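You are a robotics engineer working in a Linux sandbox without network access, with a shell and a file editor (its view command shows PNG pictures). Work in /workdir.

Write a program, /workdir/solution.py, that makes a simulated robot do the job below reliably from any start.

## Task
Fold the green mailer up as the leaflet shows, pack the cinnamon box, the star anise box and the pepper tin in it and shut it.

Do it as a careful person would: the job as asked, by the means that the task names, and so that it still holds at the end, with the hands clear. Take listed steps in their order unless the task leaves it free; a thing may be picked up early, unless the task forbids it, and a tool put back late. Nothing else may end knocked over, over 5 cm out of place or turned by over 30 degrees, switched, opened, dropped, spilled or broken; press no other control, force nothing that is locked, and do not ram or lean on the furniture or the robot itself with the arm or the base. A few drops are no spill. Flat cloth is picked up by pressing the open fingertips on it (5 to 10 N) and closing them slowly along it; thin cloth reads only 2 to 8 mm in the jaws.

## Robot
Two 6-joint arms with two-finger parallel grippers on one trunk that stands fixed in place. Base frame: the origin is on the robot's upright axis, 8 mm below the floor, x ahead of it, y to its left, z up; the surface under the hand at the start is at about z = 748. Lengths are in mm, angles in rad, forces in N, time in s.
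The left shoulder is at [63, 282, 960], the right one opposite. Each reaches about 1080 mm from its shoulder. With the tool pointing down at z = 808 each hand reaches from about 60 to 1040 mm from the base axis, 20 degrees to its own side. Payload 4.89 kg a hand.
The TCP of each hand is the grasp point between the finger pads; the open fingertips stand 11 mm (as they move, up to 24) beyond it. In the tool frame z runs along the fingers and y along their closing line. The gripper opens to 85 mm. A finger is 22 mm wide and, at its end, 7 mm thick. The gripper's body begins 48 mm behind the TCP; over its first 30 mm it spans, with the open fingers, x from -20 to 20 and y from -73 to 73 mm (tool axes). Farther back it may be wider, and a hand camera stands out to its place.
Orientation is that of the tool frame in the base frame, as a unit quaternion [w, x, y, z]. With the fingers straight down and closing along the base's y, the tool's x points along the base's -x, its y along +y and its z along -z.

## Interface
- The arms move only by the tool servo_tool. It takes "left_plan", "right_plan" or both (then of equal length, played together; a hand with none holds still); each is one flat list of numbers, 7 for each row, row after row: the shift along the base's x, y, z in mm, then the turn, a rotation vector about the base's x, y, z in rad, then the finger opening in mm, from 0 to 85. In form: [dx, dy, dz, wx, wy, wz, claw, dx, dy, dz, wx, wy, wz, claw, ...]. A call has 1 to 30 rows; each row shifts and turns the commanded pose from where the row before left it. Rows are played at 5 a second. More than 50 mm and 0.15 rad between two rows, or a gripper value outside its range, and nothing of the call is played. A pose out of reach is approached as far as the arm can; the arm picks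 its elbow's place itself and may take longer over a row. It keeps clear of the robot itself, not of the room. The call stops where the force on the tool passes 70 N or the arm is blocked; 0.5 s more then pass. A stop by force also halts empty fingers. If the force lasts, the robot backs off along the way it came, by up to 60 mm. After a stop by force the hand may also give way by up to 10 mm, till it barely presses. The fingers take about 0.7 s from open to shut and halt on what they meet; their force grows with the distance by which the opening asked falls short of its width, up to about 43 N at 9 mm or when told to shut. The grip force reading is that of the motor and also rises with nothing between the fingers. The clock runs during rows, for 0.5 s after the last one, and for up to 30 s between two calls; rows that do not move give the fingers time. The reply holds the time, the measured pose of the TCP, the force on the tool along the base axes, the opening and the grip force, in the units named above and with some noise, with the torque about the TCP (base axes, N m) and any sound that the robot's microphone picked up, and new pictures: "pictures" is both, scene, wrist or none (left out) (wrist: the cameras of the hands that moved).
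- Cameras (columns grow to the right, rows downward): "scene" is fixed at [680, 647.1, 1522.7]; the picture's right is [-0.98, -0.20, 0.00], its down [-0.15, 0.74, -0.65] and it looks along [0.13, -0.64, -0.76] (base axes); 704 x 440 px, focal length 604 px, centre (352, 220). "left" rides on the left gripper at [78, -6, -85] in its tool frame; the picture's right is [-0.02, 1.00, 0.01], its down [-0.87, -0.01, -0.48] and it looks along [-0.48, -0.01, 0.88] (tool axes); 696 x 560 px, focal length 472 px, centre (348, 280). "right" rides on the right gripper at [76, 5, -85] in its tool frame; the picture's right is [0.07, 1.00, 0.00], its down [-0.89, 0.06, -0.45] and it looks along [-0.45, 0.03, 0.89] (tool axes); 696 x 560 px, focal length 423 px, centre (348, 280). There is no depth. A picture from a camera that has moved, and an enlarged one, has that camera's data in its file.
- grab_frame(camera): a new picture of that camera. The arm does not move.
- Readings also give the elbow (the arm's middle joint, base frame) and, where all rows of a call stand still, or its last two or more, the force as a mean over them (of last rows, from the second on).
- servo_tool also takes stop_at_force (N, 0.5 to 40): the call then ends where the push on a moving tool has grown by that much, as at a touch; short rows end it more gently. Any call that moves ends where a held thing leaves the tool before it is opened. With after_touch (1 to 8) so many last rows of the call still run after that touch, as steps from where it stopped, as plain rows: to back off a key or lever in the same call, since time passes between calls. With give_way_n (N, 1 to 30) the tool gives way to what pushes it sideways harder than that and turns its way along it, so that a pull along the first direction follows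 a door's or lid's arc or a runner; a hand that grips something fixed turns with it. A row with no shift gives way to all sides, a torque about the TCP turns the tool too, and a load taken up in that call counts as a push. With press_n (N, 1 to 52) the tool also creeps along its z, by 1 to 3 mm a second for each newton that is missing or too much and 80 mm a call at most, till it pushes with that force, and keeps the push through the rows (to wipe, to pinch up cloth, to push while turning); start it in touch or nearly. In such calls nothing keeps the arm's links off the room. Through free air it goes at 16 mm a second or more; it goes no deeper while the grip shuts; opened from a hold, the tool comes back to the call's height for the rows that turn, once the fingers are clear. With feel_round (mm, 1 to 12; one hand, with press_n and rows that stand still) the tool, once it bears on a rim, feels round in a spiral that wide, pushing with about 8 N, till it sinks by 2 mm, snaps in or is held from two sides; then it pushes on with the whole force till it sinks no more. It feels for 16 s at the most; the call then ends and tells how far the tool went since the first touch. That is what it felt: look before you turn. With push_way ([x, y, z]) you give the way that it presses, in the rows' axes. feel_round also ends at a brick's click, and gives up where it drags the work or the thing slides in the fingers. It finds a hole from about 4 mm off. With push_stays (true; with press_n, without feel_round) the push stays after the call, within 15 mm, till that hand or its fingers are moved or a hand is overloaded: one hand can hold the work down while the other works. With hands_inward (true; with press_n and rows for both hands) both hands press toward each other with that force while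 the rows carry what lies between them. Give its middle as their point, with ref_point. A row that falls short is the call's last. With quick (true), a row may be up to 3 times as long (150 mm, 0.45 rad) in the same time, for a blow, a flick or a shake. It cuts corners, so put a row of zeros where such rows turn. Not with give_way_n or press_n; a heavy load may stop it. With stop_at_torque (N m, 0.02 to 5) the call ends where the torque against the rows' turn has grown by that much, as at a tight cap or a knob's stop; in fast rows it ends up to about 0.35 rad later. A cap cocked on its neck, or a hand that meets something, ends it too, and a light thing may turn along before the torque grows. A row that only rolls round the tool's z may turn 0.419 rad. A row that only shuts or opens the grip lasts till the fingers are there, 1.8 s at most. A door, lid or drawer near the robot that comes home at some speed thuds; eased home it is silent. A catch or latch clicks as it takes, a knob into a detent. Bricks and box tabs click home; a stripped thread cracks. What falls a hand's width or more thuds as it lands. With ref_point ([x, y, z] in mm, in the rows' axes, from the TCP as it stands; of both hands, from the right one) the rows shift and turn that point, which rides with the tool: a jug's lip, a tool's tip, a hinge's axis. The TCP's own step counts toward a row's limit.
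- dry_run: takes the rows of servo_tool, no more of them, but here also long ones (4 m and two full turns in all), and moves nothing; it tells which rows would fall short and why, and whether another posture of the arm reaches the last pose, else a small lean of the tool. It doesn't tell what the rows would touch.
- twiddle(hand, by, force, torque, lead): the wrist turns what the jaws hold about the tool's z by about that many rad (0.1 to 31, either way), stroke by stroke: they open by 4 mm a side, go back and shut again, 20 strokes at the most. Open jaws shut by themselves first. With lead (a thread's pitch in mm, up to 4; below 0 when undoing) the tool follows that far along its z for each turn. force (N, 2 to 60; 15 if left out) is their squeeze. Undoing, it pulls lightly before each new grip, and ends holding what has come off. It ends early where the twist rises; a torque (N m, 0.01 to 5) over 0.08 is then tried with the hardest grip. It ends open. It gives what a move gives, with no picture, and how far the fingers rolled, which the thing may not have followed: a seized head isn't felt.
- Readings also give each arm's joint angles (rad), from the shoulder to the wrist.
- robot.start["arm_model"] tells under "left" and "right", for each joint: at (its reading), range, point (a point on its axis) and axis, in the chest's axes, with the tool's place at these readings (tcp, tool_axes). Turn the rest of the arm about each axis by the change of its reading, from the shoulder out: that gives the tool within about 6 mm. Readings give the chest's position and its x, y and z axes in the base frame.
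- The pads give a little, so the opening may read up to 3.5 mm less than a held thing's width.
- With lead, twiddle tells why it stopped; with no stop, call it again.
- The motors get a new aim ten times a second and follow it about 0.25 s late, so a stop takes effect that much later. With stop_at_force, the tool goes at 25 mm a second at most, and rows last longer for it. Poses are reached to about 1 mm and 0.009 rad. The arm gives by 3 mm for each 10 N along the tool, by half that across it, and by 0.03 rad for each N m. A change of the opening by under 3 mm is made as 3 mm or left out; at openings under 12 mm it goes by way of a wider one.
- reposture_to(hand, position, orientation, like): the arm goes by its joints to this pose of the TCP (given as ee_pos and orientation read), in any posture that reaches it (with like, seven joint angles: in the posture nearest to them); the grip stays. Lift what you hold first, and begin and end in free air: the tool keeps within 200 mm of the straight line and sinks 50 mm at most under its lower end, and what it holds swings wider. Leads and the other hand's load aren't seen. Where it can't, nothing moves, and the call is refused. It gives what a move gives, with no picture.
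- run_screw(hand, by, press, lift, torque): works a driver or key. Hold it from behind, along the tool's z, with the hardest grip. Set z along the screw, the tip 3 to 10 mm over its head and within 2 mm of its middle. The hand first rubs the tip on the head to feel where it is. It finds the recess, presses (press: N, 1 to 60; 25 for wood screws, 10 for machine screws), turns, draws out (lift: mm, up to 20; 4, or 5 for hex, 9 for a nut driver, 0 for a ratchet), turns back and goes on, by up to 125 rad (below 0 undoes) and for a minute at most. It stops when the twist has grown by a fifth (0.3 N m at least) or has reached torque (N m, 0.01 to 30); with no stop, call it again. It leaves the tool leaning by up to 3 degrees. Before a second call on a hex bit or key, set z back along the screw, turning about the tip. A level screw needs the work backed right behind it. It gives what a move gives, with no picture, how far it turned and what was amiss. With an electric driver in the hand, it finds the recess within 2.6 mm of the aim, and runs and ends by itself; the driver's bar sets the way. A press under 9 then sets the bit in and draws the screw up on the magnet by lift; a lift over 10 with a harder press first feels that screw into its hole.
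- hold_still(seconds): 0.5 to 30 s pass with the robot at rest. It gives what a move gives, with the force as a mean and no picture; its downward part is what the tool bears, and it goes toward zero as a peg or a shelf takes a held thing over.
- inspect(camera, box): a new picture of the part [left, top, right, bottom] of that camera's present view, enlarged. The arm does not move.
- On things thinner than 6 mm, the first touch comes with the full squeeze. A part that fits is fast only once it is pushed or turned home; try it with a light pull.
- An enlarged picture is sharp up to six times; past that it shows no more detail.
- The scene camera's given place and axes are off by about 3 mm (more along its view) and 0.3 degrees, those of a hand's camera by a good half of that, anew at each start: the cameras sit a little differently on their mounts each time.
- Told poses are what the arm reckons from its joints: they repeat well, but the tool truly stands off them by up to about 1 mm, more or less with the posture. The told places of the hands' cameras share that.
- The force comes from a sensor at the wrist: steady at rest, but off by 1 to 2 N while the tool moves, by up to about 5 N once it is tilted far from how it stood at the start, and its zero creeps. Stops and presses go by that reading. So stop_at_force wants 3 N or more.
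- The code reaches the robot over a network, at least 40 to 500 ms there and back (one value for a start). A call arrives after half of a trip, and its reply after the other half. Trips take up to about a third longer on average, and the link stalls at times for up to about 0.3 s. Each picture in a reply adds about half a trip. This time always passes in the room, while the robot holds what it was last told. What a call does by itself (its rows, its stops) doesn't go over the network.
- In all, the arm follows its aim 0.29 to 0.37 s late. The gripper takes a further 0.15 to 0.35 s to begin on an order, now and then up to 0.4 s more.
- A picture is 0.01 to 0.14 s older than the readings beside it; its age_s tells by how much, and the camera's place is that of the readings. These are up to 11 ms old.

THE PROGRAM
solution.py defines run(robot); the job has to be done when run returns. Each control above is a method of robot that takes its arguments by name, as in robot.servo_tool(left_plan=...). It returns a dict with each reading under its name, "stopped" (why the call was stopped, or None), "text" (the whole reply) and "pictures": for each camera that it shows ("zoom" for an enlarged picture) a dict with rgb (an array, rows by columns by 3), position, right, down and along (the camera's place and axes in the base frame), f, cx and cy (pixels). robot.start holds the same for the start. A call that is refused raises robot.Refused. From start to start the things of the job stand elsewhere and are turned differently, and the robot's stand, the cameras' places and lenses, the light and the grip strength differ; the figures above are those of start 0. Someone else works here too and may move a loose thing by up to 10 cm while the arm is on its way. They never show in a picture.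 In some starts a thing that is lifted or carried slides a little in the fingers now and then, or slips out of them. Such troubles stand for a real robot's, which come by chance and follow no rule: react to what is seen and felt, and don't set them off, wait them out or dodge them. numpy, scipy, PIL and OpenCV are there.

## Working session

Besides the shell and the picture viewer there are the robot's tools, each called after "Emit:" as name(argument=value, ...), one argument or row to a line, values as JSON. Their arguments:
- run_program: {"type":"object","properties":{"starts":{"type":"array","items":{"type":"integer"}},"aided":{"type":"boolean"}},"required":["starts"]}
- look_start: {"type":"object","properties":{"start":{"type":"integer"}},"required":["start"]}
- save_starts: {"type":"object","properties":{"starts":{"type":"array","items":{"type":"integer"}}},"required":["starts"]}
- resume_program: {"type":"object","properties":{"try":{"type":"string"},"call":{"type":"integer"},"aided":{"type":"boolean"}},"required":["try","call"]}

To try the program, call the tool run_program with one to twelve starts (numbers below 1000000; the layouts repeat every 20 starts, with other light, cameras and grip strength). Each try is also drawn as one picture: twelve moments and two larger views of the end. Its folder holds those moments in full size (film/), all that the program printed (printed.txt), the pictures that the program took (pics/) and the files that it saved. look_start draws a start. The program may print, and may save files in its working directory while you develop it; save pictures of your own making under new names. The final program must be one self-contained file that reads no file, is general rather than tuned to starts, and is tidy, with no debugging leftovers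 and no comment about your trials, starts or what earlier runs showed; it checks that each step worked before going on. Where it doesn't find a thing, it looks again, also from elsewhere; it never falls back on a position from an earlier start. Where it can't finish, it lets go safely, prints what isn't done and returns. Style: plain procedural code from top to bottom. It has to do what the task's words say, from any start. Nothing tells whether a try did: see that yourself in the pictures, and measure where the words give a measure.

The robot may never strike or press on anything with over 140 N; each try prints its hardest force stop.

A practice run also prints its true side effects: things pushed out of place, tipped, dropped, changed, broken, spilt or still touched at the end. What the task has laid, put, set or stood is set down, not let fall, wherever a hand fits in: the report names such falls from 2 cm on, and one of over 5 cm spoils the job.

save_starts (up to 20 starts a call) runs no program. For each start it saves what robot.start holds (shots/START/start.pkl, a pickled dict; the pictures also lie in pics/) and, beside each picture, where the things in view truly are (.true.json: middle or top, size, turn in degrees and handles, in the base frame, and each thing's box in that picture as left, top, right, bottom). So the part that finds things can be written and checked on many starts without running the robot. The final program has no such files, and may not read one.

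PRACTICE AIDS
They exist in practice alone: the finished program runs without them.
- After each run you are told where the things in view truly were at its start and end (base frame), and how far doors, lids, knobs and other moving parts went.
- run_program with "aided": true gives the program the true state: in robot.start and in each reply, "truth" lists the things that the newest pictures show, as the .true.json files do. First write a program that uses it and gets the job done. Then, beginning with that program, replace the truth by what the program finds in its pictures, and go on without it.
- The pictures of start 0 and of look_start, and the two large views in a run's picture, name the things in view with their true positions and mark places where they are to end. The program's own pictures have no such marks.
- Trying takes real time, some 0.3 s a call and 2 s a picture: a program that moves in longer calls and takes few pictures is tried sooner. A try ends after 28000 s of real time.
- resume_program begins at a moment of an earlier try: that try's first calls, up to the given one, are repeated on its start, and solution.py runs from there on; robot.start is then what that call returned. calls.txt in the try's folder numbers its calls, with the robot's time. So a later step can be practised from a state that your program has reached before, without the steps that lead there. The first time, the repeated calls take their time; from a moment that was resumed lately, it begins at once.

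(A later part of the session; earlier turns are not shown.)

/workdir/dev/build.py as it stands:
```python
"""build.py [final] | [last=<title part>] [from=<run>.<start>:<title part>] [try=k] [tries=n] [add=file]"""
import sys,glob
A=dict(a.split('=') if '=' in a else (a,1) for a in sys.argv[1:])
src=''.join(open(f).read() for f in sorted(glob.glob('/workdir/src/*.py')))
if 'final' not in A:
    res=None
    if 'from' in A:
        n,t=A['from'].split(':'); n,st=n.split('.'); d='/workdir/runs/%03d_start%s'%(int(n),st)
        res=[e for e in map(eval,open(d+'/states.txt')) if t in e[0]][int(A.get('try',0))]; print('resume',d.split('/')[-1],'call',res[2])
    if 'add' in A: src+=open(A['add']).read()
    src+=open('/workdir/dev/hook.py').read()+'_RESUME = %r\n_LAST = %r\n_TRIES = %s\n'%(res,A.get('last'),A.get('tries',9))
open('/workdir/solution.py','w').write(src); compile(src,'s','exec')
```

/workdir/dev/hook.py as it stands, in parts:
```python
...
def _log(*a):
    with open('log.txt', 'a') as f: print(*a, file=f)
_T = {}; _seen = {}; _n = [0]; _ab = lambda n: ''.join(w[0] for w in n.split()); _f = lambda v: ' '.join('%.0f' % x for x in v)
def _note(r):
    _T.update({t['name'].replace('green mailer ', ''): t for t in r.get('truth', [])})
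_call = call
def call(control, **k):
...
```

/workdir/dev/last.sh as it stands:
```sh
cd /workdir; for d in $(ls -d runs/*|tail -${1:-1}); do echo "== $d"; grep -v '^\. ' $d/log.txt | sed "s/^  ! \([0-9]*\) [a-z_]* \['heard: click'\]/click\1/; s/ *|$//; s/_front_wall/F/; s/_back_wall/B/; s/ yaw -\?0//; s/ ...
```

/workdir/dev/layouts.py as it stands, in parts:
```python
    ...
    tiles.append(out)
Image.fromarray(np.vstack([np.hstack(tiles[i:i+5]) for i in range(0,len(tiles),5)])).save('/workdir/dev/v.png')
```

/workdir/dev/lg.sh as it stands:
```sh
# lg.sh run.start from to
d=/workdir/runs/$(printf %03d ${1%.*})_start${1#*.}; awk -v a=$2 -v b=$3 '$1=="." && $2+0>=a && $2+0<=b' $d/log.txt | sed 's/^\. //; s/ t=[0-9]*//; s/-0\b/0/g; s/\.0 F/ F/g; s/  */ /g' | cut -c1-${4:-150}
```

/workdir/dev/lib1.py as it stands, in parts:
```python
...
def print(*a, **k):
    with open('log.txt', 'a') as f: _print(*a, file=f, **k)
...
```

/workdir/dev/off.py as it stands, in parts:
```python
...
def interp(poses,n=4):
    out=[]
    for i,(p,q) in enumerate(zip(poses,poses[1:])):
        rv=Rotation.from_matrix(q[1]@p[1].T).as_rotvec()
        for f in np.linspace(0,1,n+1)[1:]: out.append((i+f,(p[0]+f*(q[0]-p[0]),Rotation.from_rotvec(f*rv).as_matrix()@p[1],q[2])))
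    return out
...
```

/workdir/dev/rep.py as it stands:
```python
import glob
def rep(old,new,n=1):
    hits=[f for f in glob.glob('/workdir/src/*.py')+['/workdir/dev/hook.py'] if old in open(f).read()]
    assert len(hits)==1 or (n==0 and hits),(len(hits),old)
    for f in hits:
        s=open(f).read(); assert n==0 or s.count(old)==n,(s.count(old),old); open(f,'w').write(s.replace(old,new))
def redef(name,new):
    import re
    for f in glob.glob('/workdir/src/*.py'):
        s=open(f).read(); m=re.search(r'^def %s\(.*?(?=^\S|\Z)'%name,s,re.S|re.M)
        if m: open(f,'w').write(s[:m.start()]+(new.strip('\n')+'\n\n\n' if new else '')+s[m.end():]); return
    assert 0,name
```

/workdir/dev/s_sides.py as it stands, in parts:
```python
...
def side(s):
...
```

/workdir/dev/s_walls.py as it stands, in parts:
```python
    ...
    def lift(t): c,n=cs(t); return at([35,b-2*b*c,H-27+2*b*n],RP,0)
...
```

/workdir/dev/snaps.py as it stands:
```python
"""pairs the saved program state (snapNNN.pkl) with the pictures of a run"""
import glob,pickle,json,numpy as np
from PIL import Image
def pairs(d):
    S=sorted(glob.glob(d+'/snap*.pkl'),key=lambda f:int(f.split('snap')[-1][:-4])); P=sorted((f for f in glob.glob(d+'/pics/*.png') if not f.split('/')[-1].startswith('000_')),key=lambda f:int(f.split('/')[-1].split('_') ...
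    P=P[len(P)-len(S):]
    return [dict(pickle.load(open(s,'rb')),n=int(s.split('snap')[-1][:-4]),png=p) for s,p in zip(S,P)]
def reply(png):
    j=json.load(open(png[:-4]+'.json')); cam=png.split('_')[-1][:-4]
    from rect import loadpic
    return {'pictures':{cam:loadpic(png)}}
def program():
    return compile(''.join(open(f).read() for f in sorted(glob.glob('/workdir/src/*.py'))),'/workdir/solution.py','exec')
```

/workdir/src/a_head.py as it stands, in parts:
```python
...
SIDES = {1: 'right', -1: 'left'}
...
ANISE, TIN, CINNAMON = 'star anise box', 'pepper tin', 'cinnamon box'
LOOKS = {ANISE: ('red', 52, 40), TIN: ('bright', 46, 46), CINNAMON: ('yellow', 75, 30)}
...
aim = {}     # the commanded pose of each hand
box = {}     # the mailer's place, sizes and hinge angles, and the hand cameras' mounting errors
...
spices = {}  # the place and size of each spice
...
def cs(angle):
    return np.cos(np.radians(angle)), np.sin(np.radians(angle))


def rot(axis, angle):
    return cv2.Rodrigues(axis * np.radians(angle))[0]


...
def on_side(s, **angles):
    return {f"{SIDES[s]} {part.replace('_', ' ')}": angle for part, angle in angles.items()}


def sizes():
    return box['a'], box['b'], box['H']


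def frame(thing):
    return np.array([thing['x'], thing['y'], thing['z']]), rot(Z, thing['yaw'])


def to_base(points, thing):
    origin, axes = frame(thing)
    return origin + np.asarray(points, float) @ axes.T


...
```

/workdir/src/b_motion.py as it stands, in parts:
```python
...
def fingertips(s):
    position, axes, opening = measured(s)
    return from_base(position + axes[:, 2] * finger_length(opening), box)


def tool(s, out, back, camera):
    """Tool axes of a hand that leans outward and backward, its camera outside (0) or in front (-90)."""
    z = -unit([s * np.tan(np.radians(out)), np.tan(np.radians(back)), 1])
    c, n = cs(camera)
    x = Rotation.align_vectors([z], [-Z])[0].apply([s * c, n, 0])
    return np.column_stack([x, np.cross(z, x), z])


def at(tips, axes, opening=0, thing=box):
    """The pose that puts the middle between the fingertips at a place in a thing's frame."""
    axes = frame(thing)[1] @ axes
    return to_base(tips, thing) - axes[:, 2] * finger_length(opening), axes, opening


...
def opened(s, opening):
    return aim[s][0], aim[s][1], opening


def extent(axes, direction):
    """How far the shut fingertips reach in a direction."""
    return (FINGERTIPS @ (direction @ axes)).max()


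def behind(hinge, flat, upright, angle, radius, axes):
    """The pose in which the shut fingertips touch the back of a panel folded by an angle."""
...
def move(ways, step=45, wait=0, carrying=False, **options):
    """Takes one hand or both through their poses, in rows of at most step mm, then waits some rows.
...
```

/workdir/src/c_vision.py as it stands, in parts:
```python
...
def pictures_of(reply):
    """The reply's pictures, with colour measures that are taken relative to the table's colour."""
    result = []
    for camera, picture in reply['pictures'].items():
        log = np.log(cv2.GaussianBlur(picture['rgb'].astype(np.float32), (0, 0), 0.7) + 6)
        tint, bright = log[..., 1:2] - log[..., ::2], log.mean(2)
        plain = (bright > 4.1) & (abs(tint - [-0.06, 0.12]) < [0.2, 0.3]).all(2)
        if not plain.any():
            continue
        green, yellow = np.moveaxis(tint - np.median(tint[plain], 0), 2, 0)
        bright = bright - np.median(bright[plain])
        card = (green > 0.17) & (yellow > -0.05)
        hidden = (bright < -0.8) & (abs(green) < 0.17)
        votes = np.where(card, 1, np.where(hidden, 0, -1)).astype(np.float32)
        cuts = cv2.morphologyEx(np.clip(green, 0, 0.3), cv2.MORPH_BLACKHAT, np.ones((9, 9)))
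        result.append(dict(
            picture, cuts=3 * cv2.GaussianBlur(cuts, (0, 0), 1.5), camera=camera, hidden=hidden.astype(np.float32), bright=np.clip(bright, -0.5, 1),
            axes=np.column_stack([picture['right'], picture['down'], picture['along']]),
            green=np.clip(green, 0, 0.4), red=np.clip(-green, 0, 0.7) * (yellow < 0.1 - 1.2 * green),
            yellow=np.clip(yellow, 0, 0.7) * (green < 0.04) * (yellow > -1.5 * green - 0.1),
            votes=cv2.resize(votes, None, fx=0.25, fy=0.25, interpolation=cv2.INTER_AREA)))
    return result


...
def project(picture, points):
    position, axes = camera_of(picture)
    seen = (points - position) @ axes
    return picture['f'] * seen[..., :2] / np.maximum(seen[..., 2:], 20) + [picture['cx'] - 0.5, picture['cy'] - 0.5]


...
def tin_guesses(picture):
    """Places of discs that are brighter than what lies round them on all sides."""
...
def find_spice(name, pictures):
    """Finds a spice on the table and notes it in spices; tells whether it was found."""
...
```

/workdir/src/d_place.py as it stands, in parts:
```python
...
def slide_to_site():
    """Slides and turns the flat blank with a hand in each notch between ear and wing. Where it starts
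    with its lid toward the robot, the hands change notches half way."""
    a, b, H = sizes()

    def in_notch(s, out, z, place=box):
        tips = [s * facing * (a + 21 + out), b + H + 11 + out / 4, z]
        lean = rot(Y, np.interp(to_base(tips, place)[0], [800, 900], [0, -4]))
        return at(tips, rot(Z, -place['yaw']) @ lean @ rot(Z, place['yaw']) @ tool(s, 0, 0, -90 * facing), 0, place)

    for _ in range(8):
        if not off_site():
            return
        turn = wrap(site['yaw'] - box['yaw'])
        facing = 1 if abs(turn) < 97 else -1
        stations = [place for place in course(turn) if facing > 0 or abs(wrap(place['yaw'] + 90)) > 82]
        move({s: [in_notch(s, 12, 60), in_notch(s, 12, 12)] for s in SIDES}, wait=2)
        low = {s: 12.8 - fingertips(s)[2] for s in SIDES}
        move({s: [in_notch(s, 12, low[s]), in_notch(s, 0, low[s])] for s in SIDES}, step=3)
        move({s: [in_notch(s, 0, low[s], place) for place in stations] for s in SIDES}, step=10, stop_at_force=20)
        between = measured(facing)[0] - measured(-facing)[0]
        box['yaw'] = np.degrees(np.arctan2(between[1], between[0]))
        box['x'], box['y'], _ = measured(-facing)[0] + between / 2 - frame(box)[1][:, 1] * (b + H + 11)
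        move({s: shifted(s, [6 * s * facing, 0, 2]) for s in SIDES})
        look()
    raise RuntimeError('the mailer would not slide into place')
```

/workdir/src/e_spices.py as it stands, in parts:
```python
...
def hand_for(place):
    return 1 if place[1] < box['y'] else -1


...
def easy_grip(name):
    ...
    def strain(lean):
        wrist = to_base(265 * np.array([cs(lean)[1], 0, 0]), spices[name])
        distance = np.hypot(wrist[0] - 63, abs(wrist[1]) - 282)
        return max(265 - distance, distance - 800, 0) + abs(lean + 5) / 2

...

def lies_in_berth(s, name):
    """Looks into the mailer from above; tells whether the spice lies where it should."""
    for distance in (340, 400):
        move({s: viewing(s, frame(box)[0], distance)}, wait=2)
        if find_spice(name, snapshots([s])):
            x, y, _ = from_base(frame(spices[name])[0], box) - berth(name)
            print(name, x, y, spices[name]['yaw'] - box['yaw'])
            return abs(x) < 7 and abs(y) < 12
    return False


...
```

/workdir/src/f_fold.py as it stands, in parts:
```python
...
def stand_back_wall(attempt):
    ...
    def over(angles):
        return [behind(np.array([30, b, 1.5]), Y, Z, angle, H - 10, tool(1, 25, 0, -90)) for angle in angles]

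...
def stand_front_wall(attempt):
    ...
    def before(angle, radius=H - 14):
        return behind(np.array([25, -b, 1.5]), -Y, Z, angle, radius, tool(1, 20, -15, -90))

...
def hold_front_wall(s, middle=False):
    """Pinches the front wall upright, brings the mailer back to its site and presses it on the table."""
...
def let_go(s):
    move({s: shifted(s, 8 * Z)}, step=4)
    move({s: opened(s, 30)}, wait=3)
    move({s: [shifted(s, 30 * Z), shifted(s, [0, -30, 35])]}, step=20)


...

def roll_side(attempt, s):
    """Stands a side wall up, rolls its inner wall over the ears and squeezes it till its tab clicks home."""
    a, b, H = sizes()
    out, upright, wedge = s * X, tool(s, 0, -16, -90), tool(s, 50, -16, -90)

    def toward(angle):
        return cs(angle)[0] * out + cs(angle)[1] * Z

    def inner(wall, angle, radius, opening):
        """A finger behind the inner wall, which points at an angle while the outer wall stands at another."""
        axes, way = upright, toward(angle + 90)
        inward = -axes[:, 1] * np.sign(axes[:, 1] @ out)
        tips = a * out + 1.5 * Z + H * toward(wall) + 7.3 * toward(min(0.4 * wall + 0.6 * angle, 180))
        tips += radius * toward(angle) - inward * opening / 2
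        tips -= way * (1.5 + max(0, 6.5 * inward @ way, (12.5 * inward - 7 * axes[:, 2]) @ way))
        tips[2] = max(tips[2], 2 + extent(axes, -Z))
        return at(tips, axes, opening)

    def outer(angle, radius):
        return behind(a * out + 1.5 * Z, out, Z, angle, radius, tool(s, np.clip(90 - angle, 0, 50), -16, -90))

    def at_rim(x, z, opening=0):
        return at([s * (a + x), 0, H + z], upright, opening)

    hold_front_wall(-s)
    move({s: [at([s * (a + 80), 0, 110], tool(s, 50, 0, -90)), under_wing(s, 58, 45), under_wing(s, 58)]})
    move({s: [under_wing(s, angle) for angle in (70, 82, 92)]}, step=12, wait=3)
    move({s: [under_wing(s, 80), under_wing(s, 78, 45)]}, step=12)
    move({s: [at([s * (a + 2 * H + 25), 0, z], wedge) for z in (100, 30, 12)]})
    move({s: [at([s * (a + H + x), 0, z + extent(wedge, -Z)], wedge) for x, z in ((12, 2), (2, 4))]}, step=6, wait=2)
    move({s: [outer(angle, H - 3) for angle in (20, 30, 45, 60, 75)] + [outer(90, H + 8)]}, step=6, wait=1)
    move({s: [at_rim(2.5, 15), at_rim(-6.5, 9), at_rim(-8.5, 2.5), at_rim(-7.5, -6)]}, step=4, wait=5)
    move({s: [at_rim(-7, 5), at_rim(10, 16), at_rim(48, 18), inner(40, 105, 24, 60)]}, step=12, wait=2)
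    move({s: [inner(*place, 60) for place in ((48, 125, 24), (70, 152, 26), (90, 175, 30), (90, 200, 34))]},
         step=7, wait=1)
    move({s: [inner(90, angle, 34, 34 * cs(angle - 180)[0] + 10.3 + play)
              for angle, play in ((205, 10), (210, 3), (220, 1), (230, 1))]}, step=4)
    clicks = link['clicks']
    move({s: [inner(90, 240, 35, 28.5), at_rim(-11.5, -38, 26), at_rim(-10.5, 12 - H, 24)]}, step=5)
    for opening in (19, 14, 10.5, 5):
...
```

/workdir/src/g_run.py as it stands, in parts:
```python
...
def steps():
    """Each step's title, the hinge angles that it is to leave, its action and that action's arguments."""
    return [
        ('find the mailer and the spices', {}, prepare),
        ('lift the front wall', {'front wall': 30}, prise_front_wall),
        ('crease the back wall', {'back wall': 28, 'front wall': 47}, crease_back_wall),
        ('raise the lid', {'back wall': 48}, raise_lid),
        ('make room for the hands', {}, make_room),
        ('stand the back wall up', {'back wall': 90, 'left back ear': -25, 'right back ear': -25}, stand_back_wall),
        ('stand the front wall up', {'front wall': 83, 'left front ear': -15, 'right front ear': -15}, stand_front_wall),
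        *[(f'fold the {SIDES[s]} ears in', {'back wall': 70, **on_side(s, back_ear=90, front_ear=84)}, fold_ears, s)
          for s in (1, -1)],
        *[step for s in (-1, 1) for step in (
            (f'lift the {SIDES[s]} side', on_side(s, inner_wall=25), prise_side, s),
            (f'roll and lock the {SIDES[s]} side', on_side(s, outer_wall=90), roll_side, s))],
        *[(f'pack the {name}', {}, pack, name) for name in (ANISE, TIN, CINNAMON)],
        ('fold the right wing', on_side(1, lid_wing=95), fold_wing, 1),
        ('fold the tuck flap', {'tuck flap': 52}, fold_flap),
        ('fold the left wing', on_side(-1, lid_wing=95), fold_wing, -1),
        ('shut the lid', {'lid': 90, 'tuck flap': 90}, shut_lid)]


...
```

```bash
cd /workdir
python3 - <<'E'
import sys; sys.path.insert(0,'/workdir/dev')
from rep import *
rep("""        tips = [s * facing * (a + 21 + out), b + H + 11 + out / 4, z]
        lean = rot(Y, np.interp(to_base(tips, place)[0], [800, 900], [0, -4]))
        return at(tips, rot(Z, -place['yaw']) @ lean @ rot(Z, place['yaw']) @ tool(s, 0, 0, -90 * facing), 0, place)
""","""        tips = {side: [side * facing * (a + 21 + out), b + H + 11 + out / 4, z] for side in SIDES}
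        lean = sum(side * np.clip((845 - stretch(side, to_base(tips[side], place))) / 3.2, -30, 0) for side in SIDES)
        return at(tips[s], tool(facing, lean, 0, -90 * facing), 0, place)
""")
rep("def tool(s, out",'''def stretch(s, place):
    """How far a place lies, seen from above, from an arm's shoulder."""
    return np.hypot(place[0] - 63, place[1] + s * 282)


def tool(s, out''')
rep("        distance = np.hypot(wrist[0] - 63, abs(wrist[1]) - 282)\n","        distance = stretch(hand_for(wrist), wrist)\n")
rep("low = {s: 12.8 - fingertips(s)[2] for s in SIDES}","low = {s: 12.8 + extent(aim[s][1], -Z) - fingertips(s)[2] for s in SIDES}")
rep("        return at(tips[s], tool(facing, lean, 0, -90 * facing), 0, place)\n","        axes = tool(facing, lean, 0, -90 * facing)\n        return at(tips[s] + extent(axes, -Z) * Z, axes, 0, place)\n")
rep("np.array([30, b, 1.5])","np.array([-20, b, 1.5])"); rep("behind(np.array([25, -b, 1.5])","behind(np.array([-35, -b, 1.5])")
rep("""    move({s: [at([s * (a + 2 * H + 25), 0, z], wedge) for z in (100, 30, 12)]})
    move({s: [at([s * (a + H + x), 0, z + extent(wedge, -Z)], wedge) for x, z in ((12, 2), (2, 4))]}, step=6, wait=2)
    move({s: [outer(angle, H - 3) for angle in (20, 30, 45, 60, 75)] + [outer(90, H + 8)]}, step=6, wait=1)
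""","""    move({s: [outer(35, 2 * H + 30), outer(18, 2 * H), outer(22, H + 15)]}, step=25)
    move({s: [outer(angle, H) for angle in (30, 45, 60, 75)] + [outer(90, H + 8)]}, step=8, wait=1)
""")
rep("    out, upright, wedge = s * X, tool(s, 0, -16, -90), tool(s, 50, -16, -90)","    out, upright = s * X, tool(s, 0, -16, -90)")
rep("np.clip(90 - angle, 0, 50), -16","np.clip(90 - angle, 0, 40), -16")
rep("def roll_side(",'''def raise_side(attempt, s):
    """Pinches the inner wall and swings the outer wall up by it."""
    a, b, H = sizes()

    def on_inner(wall, angle, radius, opening):
        """The fingers round the inner wall, which points at an angle while the outer wall stands at another."""
        tips = s * a * X + 1.5 * Z + H * toward(s, wall) + 7.3 * toward(s, wall + 8) + radius * toward(s, angle)
        return at(np.maximum(tips, [-np.inf, 0, 19]), tool(s, min(90 - angle, 45), -10, -90), opening)

    angle = np.clip(box[f'{SIDES[s]} inner wall'], 20, 70)
    hold_front_wall(-s)
    move({s: [on_inner(0, 60, H + 70, 30), on_inner(0, angle, H + 25, 30)]})
    move({s: [on_inner(0, angle, H - 16, 30), on_inner(0, 45, H - 24, 30)]}, step=6)
    move({s: on_inner(0, 45, H - 24, 0)}, wait=4)
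    move({s: [on_inner(wall, 45 + 0.75 * wall, H - 24, 0) for wall in range(10, 81, 10)]}, step=8, wait=10)
    move({s: [on_inner(wall, wall + 27, H - 24, 0) for wall in (70, 60, 50, 42)]}, step=12)
    move({s: opened(s, 30)}, wait=3)
    move({s: on_inner(42, 69, H + 25, 30)}, step=20)


def roll_side(''')
rep("""    def toward(angle):
        return cs(angle)[0] * out + cs(angle)[1] * Z

""","")
rep("upright, toward(angle + 90)","upright, toward(s, angle + 90)")
rep("H * toward(wall) + 7.3 * toward(min(","H * toward(s, wall) + 7.3 * toward(s, min(")
rep("radius * toward(angle) - inward","radius * toward(s, angle) - inward")
rep("def rot(axis",'''def toward(s, angle):
    """The direction that rises by an angle from pointing out to a side."""
    return cs(angle)[0] * s * X + cs(angle)[1] * Z


def rot(axis''')
rep("""            (f'roll and lock the""","""            (f'raise the {SIDES[s]} side', on_side(s, outer_wall=44, inner_wall=24), raise_side, s),
            (f'roll and lock the""")
E
python3 - <<'E'
# resume entry for the new step
d='/workdir/runs/045_start3/states.txt'; L=[eval(l) for l in open(d)]
e=[x for x in L if 'lock the right' in x[0]][0]; open(d,'a').write(repr(('raise the right side',)+e[1:])+'\n')
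E
python3 dev/build.py "from=45.3:raise the right"
```

```text
resume 045_start3 call 267
```

Emit:
resume_program(
  try="045_start3",
  call=267,
  aided=true,
)

```text
start 3: the program ran to its end; ended at 914 s after 173 calls; force stops 0; side effects: none; picture: runs/046_start3/film.png
truly, at the start (base frame, mm): green mailer middle [510.0, -5.0, 746.0], turned -113.0 degrees; cinnamon box middle [361.0, 278.0, 754.0], turned 50.0 degrees; green mailer inside top [513.0, -6.0, 748.0], turned -113.0 degrees; star anise box middle [406.0, 156.0, 754.0], turned 127.0 degrees; pepper tin middle [594.0, -270.0, 754.0], turned -101.0 degrees; green mailer right lid wing middle [622.0, -159.0, 746.0], turned to 0.0 degrees (shut 90.0, open 0.0); green mailer tuck flap middle [731.0, -101.0, 746.0], turned to -0.0 degrees (shut 90.0, open 0.0); green mailer left inner wall middle [582.0, 163.0, 746.0], turned to -0.0 degrees (shut 90.0, open 0.0); green mailer right back ear middle [543.0, -133.0, 746.0], turned to 0.0 degrees (shut 90.0, open 0.0); green mailer lid middle [660.0, -70.0, 746.0], turned to -0.0 degrees (shut 90.0, open 0.0); green mailer left wall top middle [569.0, 133.0, 746.0], turned to -0.0 degrees (shut 90.0, open 0.0); mailer leaflet middle [888.0, -37.0, 878.0], turned -91.0 degrees; green mailer right inner wall middle [437.0, -173.0, 746.0], turned to -0.0 degrees (shut 90.0, open 0.0); green mailer back wall middle [586.0, -38.0, 746.0], turned to -0.0 degrees (shut 90.0, open 0.0); green mailer right wall top middle [450.0, -143.0, 746.0], turned to -0.0 degrees (shut 90.0, open 0.0); green mailer left outer wall middle [556.0, 102.0, 746.0], turned to -0.0 degrees (shut 90.0, open 0.0)
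truly, at the end (base frame, mm): green mailer right wall top middle [509.0, -102.0, 808.0], turned to 86.8 degrees (shut 90.0, open 0.0); green mailer left wall top middle [510.0, 62.0, 808.0], turned to 86.6 degrees (shut 90.0, open 0.0); green mailer right lid wing middle [510.0, -93.0, 783.0], turned to 92.0 degrees (shut 90.0, open 0.0); green mailer right outer wall middle [509.0, -106.0, 777.0], turned to 89.6 degrees (shut 90.0, open 0.0); green mailer left lid wing middle [511.0, 53.0, 783.0], turned to 92.0 degrees (shut 90.0, open 0.0); green mailer right inner wall middle [509.0, -99.0, 778.0], turned to 92.5 degrees (shut 90.0, open 0.0); green mailer left outer wall middle [510.0, 65.0, 777.0], turned to 89.6 degrees (shut 90.0, open 0.0); green mailer left inner wall middle [510.0, 58.0, 778.0], turned to 92.7 degrees (shut 90.0, open 0.0); green mailer lid middle [510.0, -20.0, 806.0], turned to 91.2 degrees (shut 90.0, open 0.0); green mailer front wall middle [457.0, -20.0, 777.0], turned to 89.4 degrees (shut 90.0, open 0.0); green mailer tuck flap middle [460.0, -20.0, 777.0], turned to 88.4 degrees (shut 90.0, open 0.0); green mailer back wall middle [561.0, -20.0, 777.0], turned to 90.9 degrees (shut 90.0, open 0.0)
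truly, parts that move: green mailer right lid wing turns from 90 (shut) to 0 (open) degrees: 0 at the start, 0 to 172 on the way, 92 at the end; green mailer tuck flap turns from 90 (shut) to 0 (open) degrees: -0 at the start, -0.5 to 120.7 on the way, 88.4 at the end; green mailer left inner wall turns from 90 (shut) to 0 (open) degrees: -0 at the start, -0 to 107.3 on the way, 92.7 at the end; green mailer right back ear turns from 90 (shut) to 0 (open) degrees: 0 at the start, -38.8 to 172 on the way, 89.5 at the end; green mailer lid turns from 90 (shut) to 0 (open) degrees: -0 at the start, -21.8 to 91.2 on the way, 91.2 at the end; green mailer left wall top turns from 90 (shut) to 0 (open) degrees: -0 at the start, -0.4 to 92.5 on the way, 86.6 at the end; green mailer right inner wall turns from 90 (shut) to 0 (open) degrees: -0 at the start, -0 to 108.9 on the way, 92.5 at the end; green mailer back wall turns from 90 (shut) to 0 (open) degrees: -0 at the start, -0 to 150.8 on the way, 90.9 at the end
star anise box 3.280142337534535 1.171251106226304 270.42449831418145
cinnamon box 0.49397012022463893 1.4083744175460753 268.5147175604872
```

```bash
cd /workdir; sh dev/last.sh 1; f(){ sh dev/lg.sh $1 $2 $3 | sed "s/$4\[[^]]*\] w[0-9.]* F\[[^]]*\]//" | cut -d' ' -f1,3-; echo; }; f 46.3 270 310 L | grep 'R\['
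```

```text
== runs/046_start3
raise_side 1 @267 bw=90 fw=90 lbe=90 lfe=90 liw=87 low=90 lwt=92 rbe=95 rfe=92 riw=21 row=43;click304;roll_side 1 @282 rbe=89 riw=85 row=90 rwt=95;pack star @312  | lies 43 21 11 aim 41 20;pack pepp @332  | lies -43 25 11 aim -44 23;pack cinn @354  | lies 1 4 11 yaw -1 aim 1 4;fold_wing 1 @376 rlw=92;fold_flap @390 liw=93 lwt=87 riw=92 rwt=87 tf=50;fold_wing -1 @407 llw=92;shut_lid @421 l=91 tf=88;end t=914;
271 R[232 0 36] w30.4 F[0 2 -1]  box 0 0 0
272 R[180 0 28] w30.4 F[0 2 -2]  riw=24 row=3 rwt=2 box 0 0 0
273 R[177 -1 28] w3.5 F[-7 1 -1]  riw=36 row=2 rwt=6 box 0 0 0 tilt 1
274 R[87 -1 103] w3.2 F[0 -2 -3]  riw=20 row=82 rwt=2 box 0 2 0 tilt 2
275 R[87 -1 103] w3.2 F[0 -2 -3]  box 0 2 0 tilt 2
276 R[148 0 81] w3.2 F[-4 3 -4]  riw=24 row=43 box 0 2 0 tilt 2
277 R[148 0 82] w30.1 F[0 2 0]  riw=21 box 0 2 0 tilt 1
278 R[166 -1 128] w30.1 F[0 1 0]  box 0 2 0 tilt 1
279 R[166 0 127] w30.1 F[0 1 0]  box -1 0 0 tilt 1
280 R[167 -74 262] w85 F[0 1 0]  box -24 -13 7
287 R[104 129 97] w0 F[-1 1 -2]  box -1 0 0
288 R[104 60 124] w0 F[-1 2 -3]  rlw=2 box -1 0 0
289 R[148 91 119] w0 F[-1 1 -2]  box -1 0 0
290 R[162 0 14] w0 F[0 2 -1]  row=40 box -1 0 0
291 R[100 0 70] w0 F[0 1 2]  riw=28 row=86 rwt=5 box -1 0 0
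292 R[77 0 66] w0 F[5 -3 26]  rbe=99 rfe=99 riw=22 row=91 rwt=98 box -1 0 0
293 R[169 0 74] w60.5 F[0 1 1]  rfe=92 row=50 rwt=53 box -1 0 0
294 R[75 0 56] w60.5 F[0 1 2]  rbe=95 riw=29 row=87 rwt=83 box -1 0 0
295 R[70 0 39] w33.3 F[-1 0 3]  riw=40 row=90 rwt=98 box -1 0 0
296 R[73 1 19] w26.2 F[-2 0 16]  riw=61 box -1 0 0
297 R[74 1 18] w24.3 F[-6 0 14]  rbe=89 rfe=89 riw=66 rwt=95 box -1 0 0
298 R[77 1 18] w18.2 F[-5 1 16]  riw=90 rwt=79 box -1 0 0
299 R[80 1 18] w13.4 F[-4 0 15]  riw=104 rwt=71 box -1 0 0
300 R[81 1 18] w9.3 F[4 0 16]  riw=109 box -1 0 0
301 R[81 1 19] w30.4 F[0 1 1]  riw=102 rwt=77 box -1 0 0
302 R[81 -1 81] w30.4 F[0 1 0]  box -1 0 0
303 R[80 0 71] w0 F[0 1 2]  box -1 0 0
304 R[80 0 67] w0 F[0 -4 24]  riw=85 rwt=95 box -1 0 0
305 R[80 0 76] w0 F[0 2 0]  box -1 1 0
309 R[80 0 86] w0 F[1 0 1]  box 0 0 0
310 R[164 -76 262] w85 F[0 0 0]  box 0 0 0
```

```bash
cd /workdir; python3 - <<'E'
import sys; sys.path.insert(0,'/workdir/dev')
from rep import *
rep("    move({s: on_inner(42, 69, H + 25, 30)}, step=20)\n","    move({s: on_inner(42, 69, H + 25, 30)}, step=20)\n    let_go(-s)\n")
from snaps import *; import snaps; exec(program()); from mont import mont
F=[]
for d in ('runs/046_start3','runs/045_start2','runs/043_start5','runs/043_start6'):
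  for p in pairs(d):
    if p['by'] in('lies_in_berth','pack') and p['pose'][2]>80 and TIN in p['T'] and np.hypot(*(np.subtract(p['T'][TIN]['centre'],p['T']['green mailer']['centre'])[:2]))<80:
        box.update(p['box']); pic=pictures_of(snaps.reply(p['png']))[0]; c=np.array(p['T'][TIN]['centre'])
        print(d[-9:],p['n'],[np.round(np.subtract(g[:2],c[:2])).tolist() for g in tin_guesses(pic)],find_spice(TIN,[pic]))
        u,v=np.int32(project(pic,c)); F.append(np.vstack([pic['rgb'][v-70:v+70,u-70:u+70],np.repeat(np.uint8((pic['bright'][v-70:v+70,u-70:u+70,None]+.5)*170),3,2)]))
Image.fromarray(np.hstack(F)).save('dev/v.png')
E
```

```text
46_start3 348 [] False
46_start3 350 [] False
46_start3 372 [] False
45_start2 340 [[0.0, 2.0]] True
45_start2 360 [[0.0, 2.0]] True
43_start5 338 [[-3.0, 0.0]] True
43_start5 363 [[-3.0, 0.0]] True
43_start6 406 [[1.0, 1.0]] True
43_start6 431 [[-1.0, 1.0]] True
```

View /workdir/dev/v.png

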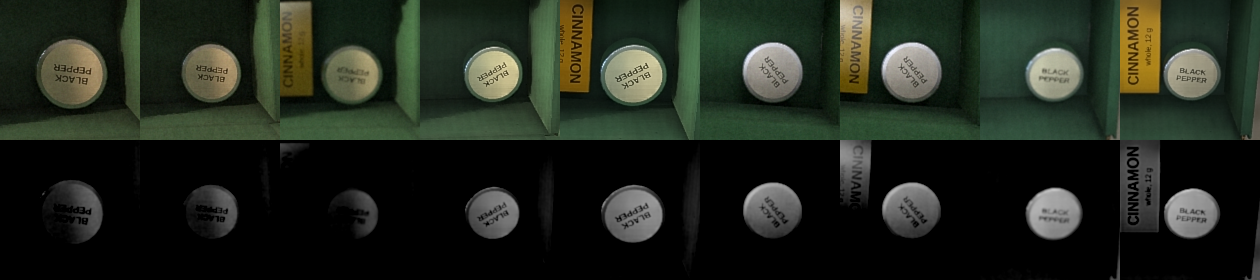

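```bash
cd /workdir; python3 - <<'E'
import sys; sys.path.insert(0,'/workdir/dev')
from rep import *
rep("""            picture, cuts=3 * cv2.GaussianBlur(cuts, (0, 0), 1.5), camera=camera, hidden=hidden.astype(np.float32), bright=np.clip(bright, -0.5, 1),
""","""            picture, camera=camera, cuts=3 * cv2.GaussianBlur(cuts, (0, 0), 1.5), hidden=hidden.astype(np.float32),
            bright=np.clip(bright, -0.5, 1) - 2 * np.clip(green - 0.15, 0, 0.3),
""")
rep("""    _T.update({t['name'].replace('green mailer ', ''): t for t in r.get('truth', [])})
""","""    for t in r.get('truth', []):
        o = _T.get(t['name'])
        if o and 'now' not in t and 'inside' not in t['name'] and 'left_ee_pos' in r and t['name'] in LOOKS:
            s = min(SIDES.values(), key=lambda s: np.linalg.norm(np.subtract(r[s + '_ee_pos'], t['centre'])))
            d = np.subtract(t['centre'], r[s + '_ee_pos']) @ Rotation.from_quat(np.roll(r[s + '_orientation'], -1)).as_matrix()
            if np.linalg.norm(np.subtract(t['centre'], o['centre'])) > 4:
                _log('  MOVED' if np.linalg.norm(d) > 110 else '. held', _n[0], t['name'][:4], _f(o['centre']), '>', _f(t['centre']), 'rel', _f(d), 'tilt', t['tilt'])
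    _T.update({t['name'].replace('green mailer ', ''): t for t in r.get('truth', [])})
""")
rep("            print(name, x, y, spices[name]['yaw'] - box['yaw'])\n","")
rep("            lies_in_berth(s, name)\n","            if not lies_in_berth(s, name):\n                print('not in berth', name)\n")
from snaps import *; import snaps; exec(program())
for d in ('runs/046_start3','runs/045_start2'):
  for p in pairs(d):
    if p['by'] in('lies_in_berth','pack') and p['pose'][2]>80 and TIN in p['T'] and np.hypot(*(np.subtract(p['T'][TIN]['centre'],p['T']['green mailer']['centre'])[:2]))<80:
        box.update(p['box']); pic=pictures_of(snaps.reply(p['png']))[0]; c=np.array(p['T'][TIN]['centre'])
        print(find_spice(TIN,[pic]) and np.round(frame(spices[TIN])[0]-c)[:2],end=' ')
E
python3 dev/build.py
```

```text
[ 1. -1.] [ 0. -1.] [ 1. -1.] [0. 1.] [0. 1.] 
```

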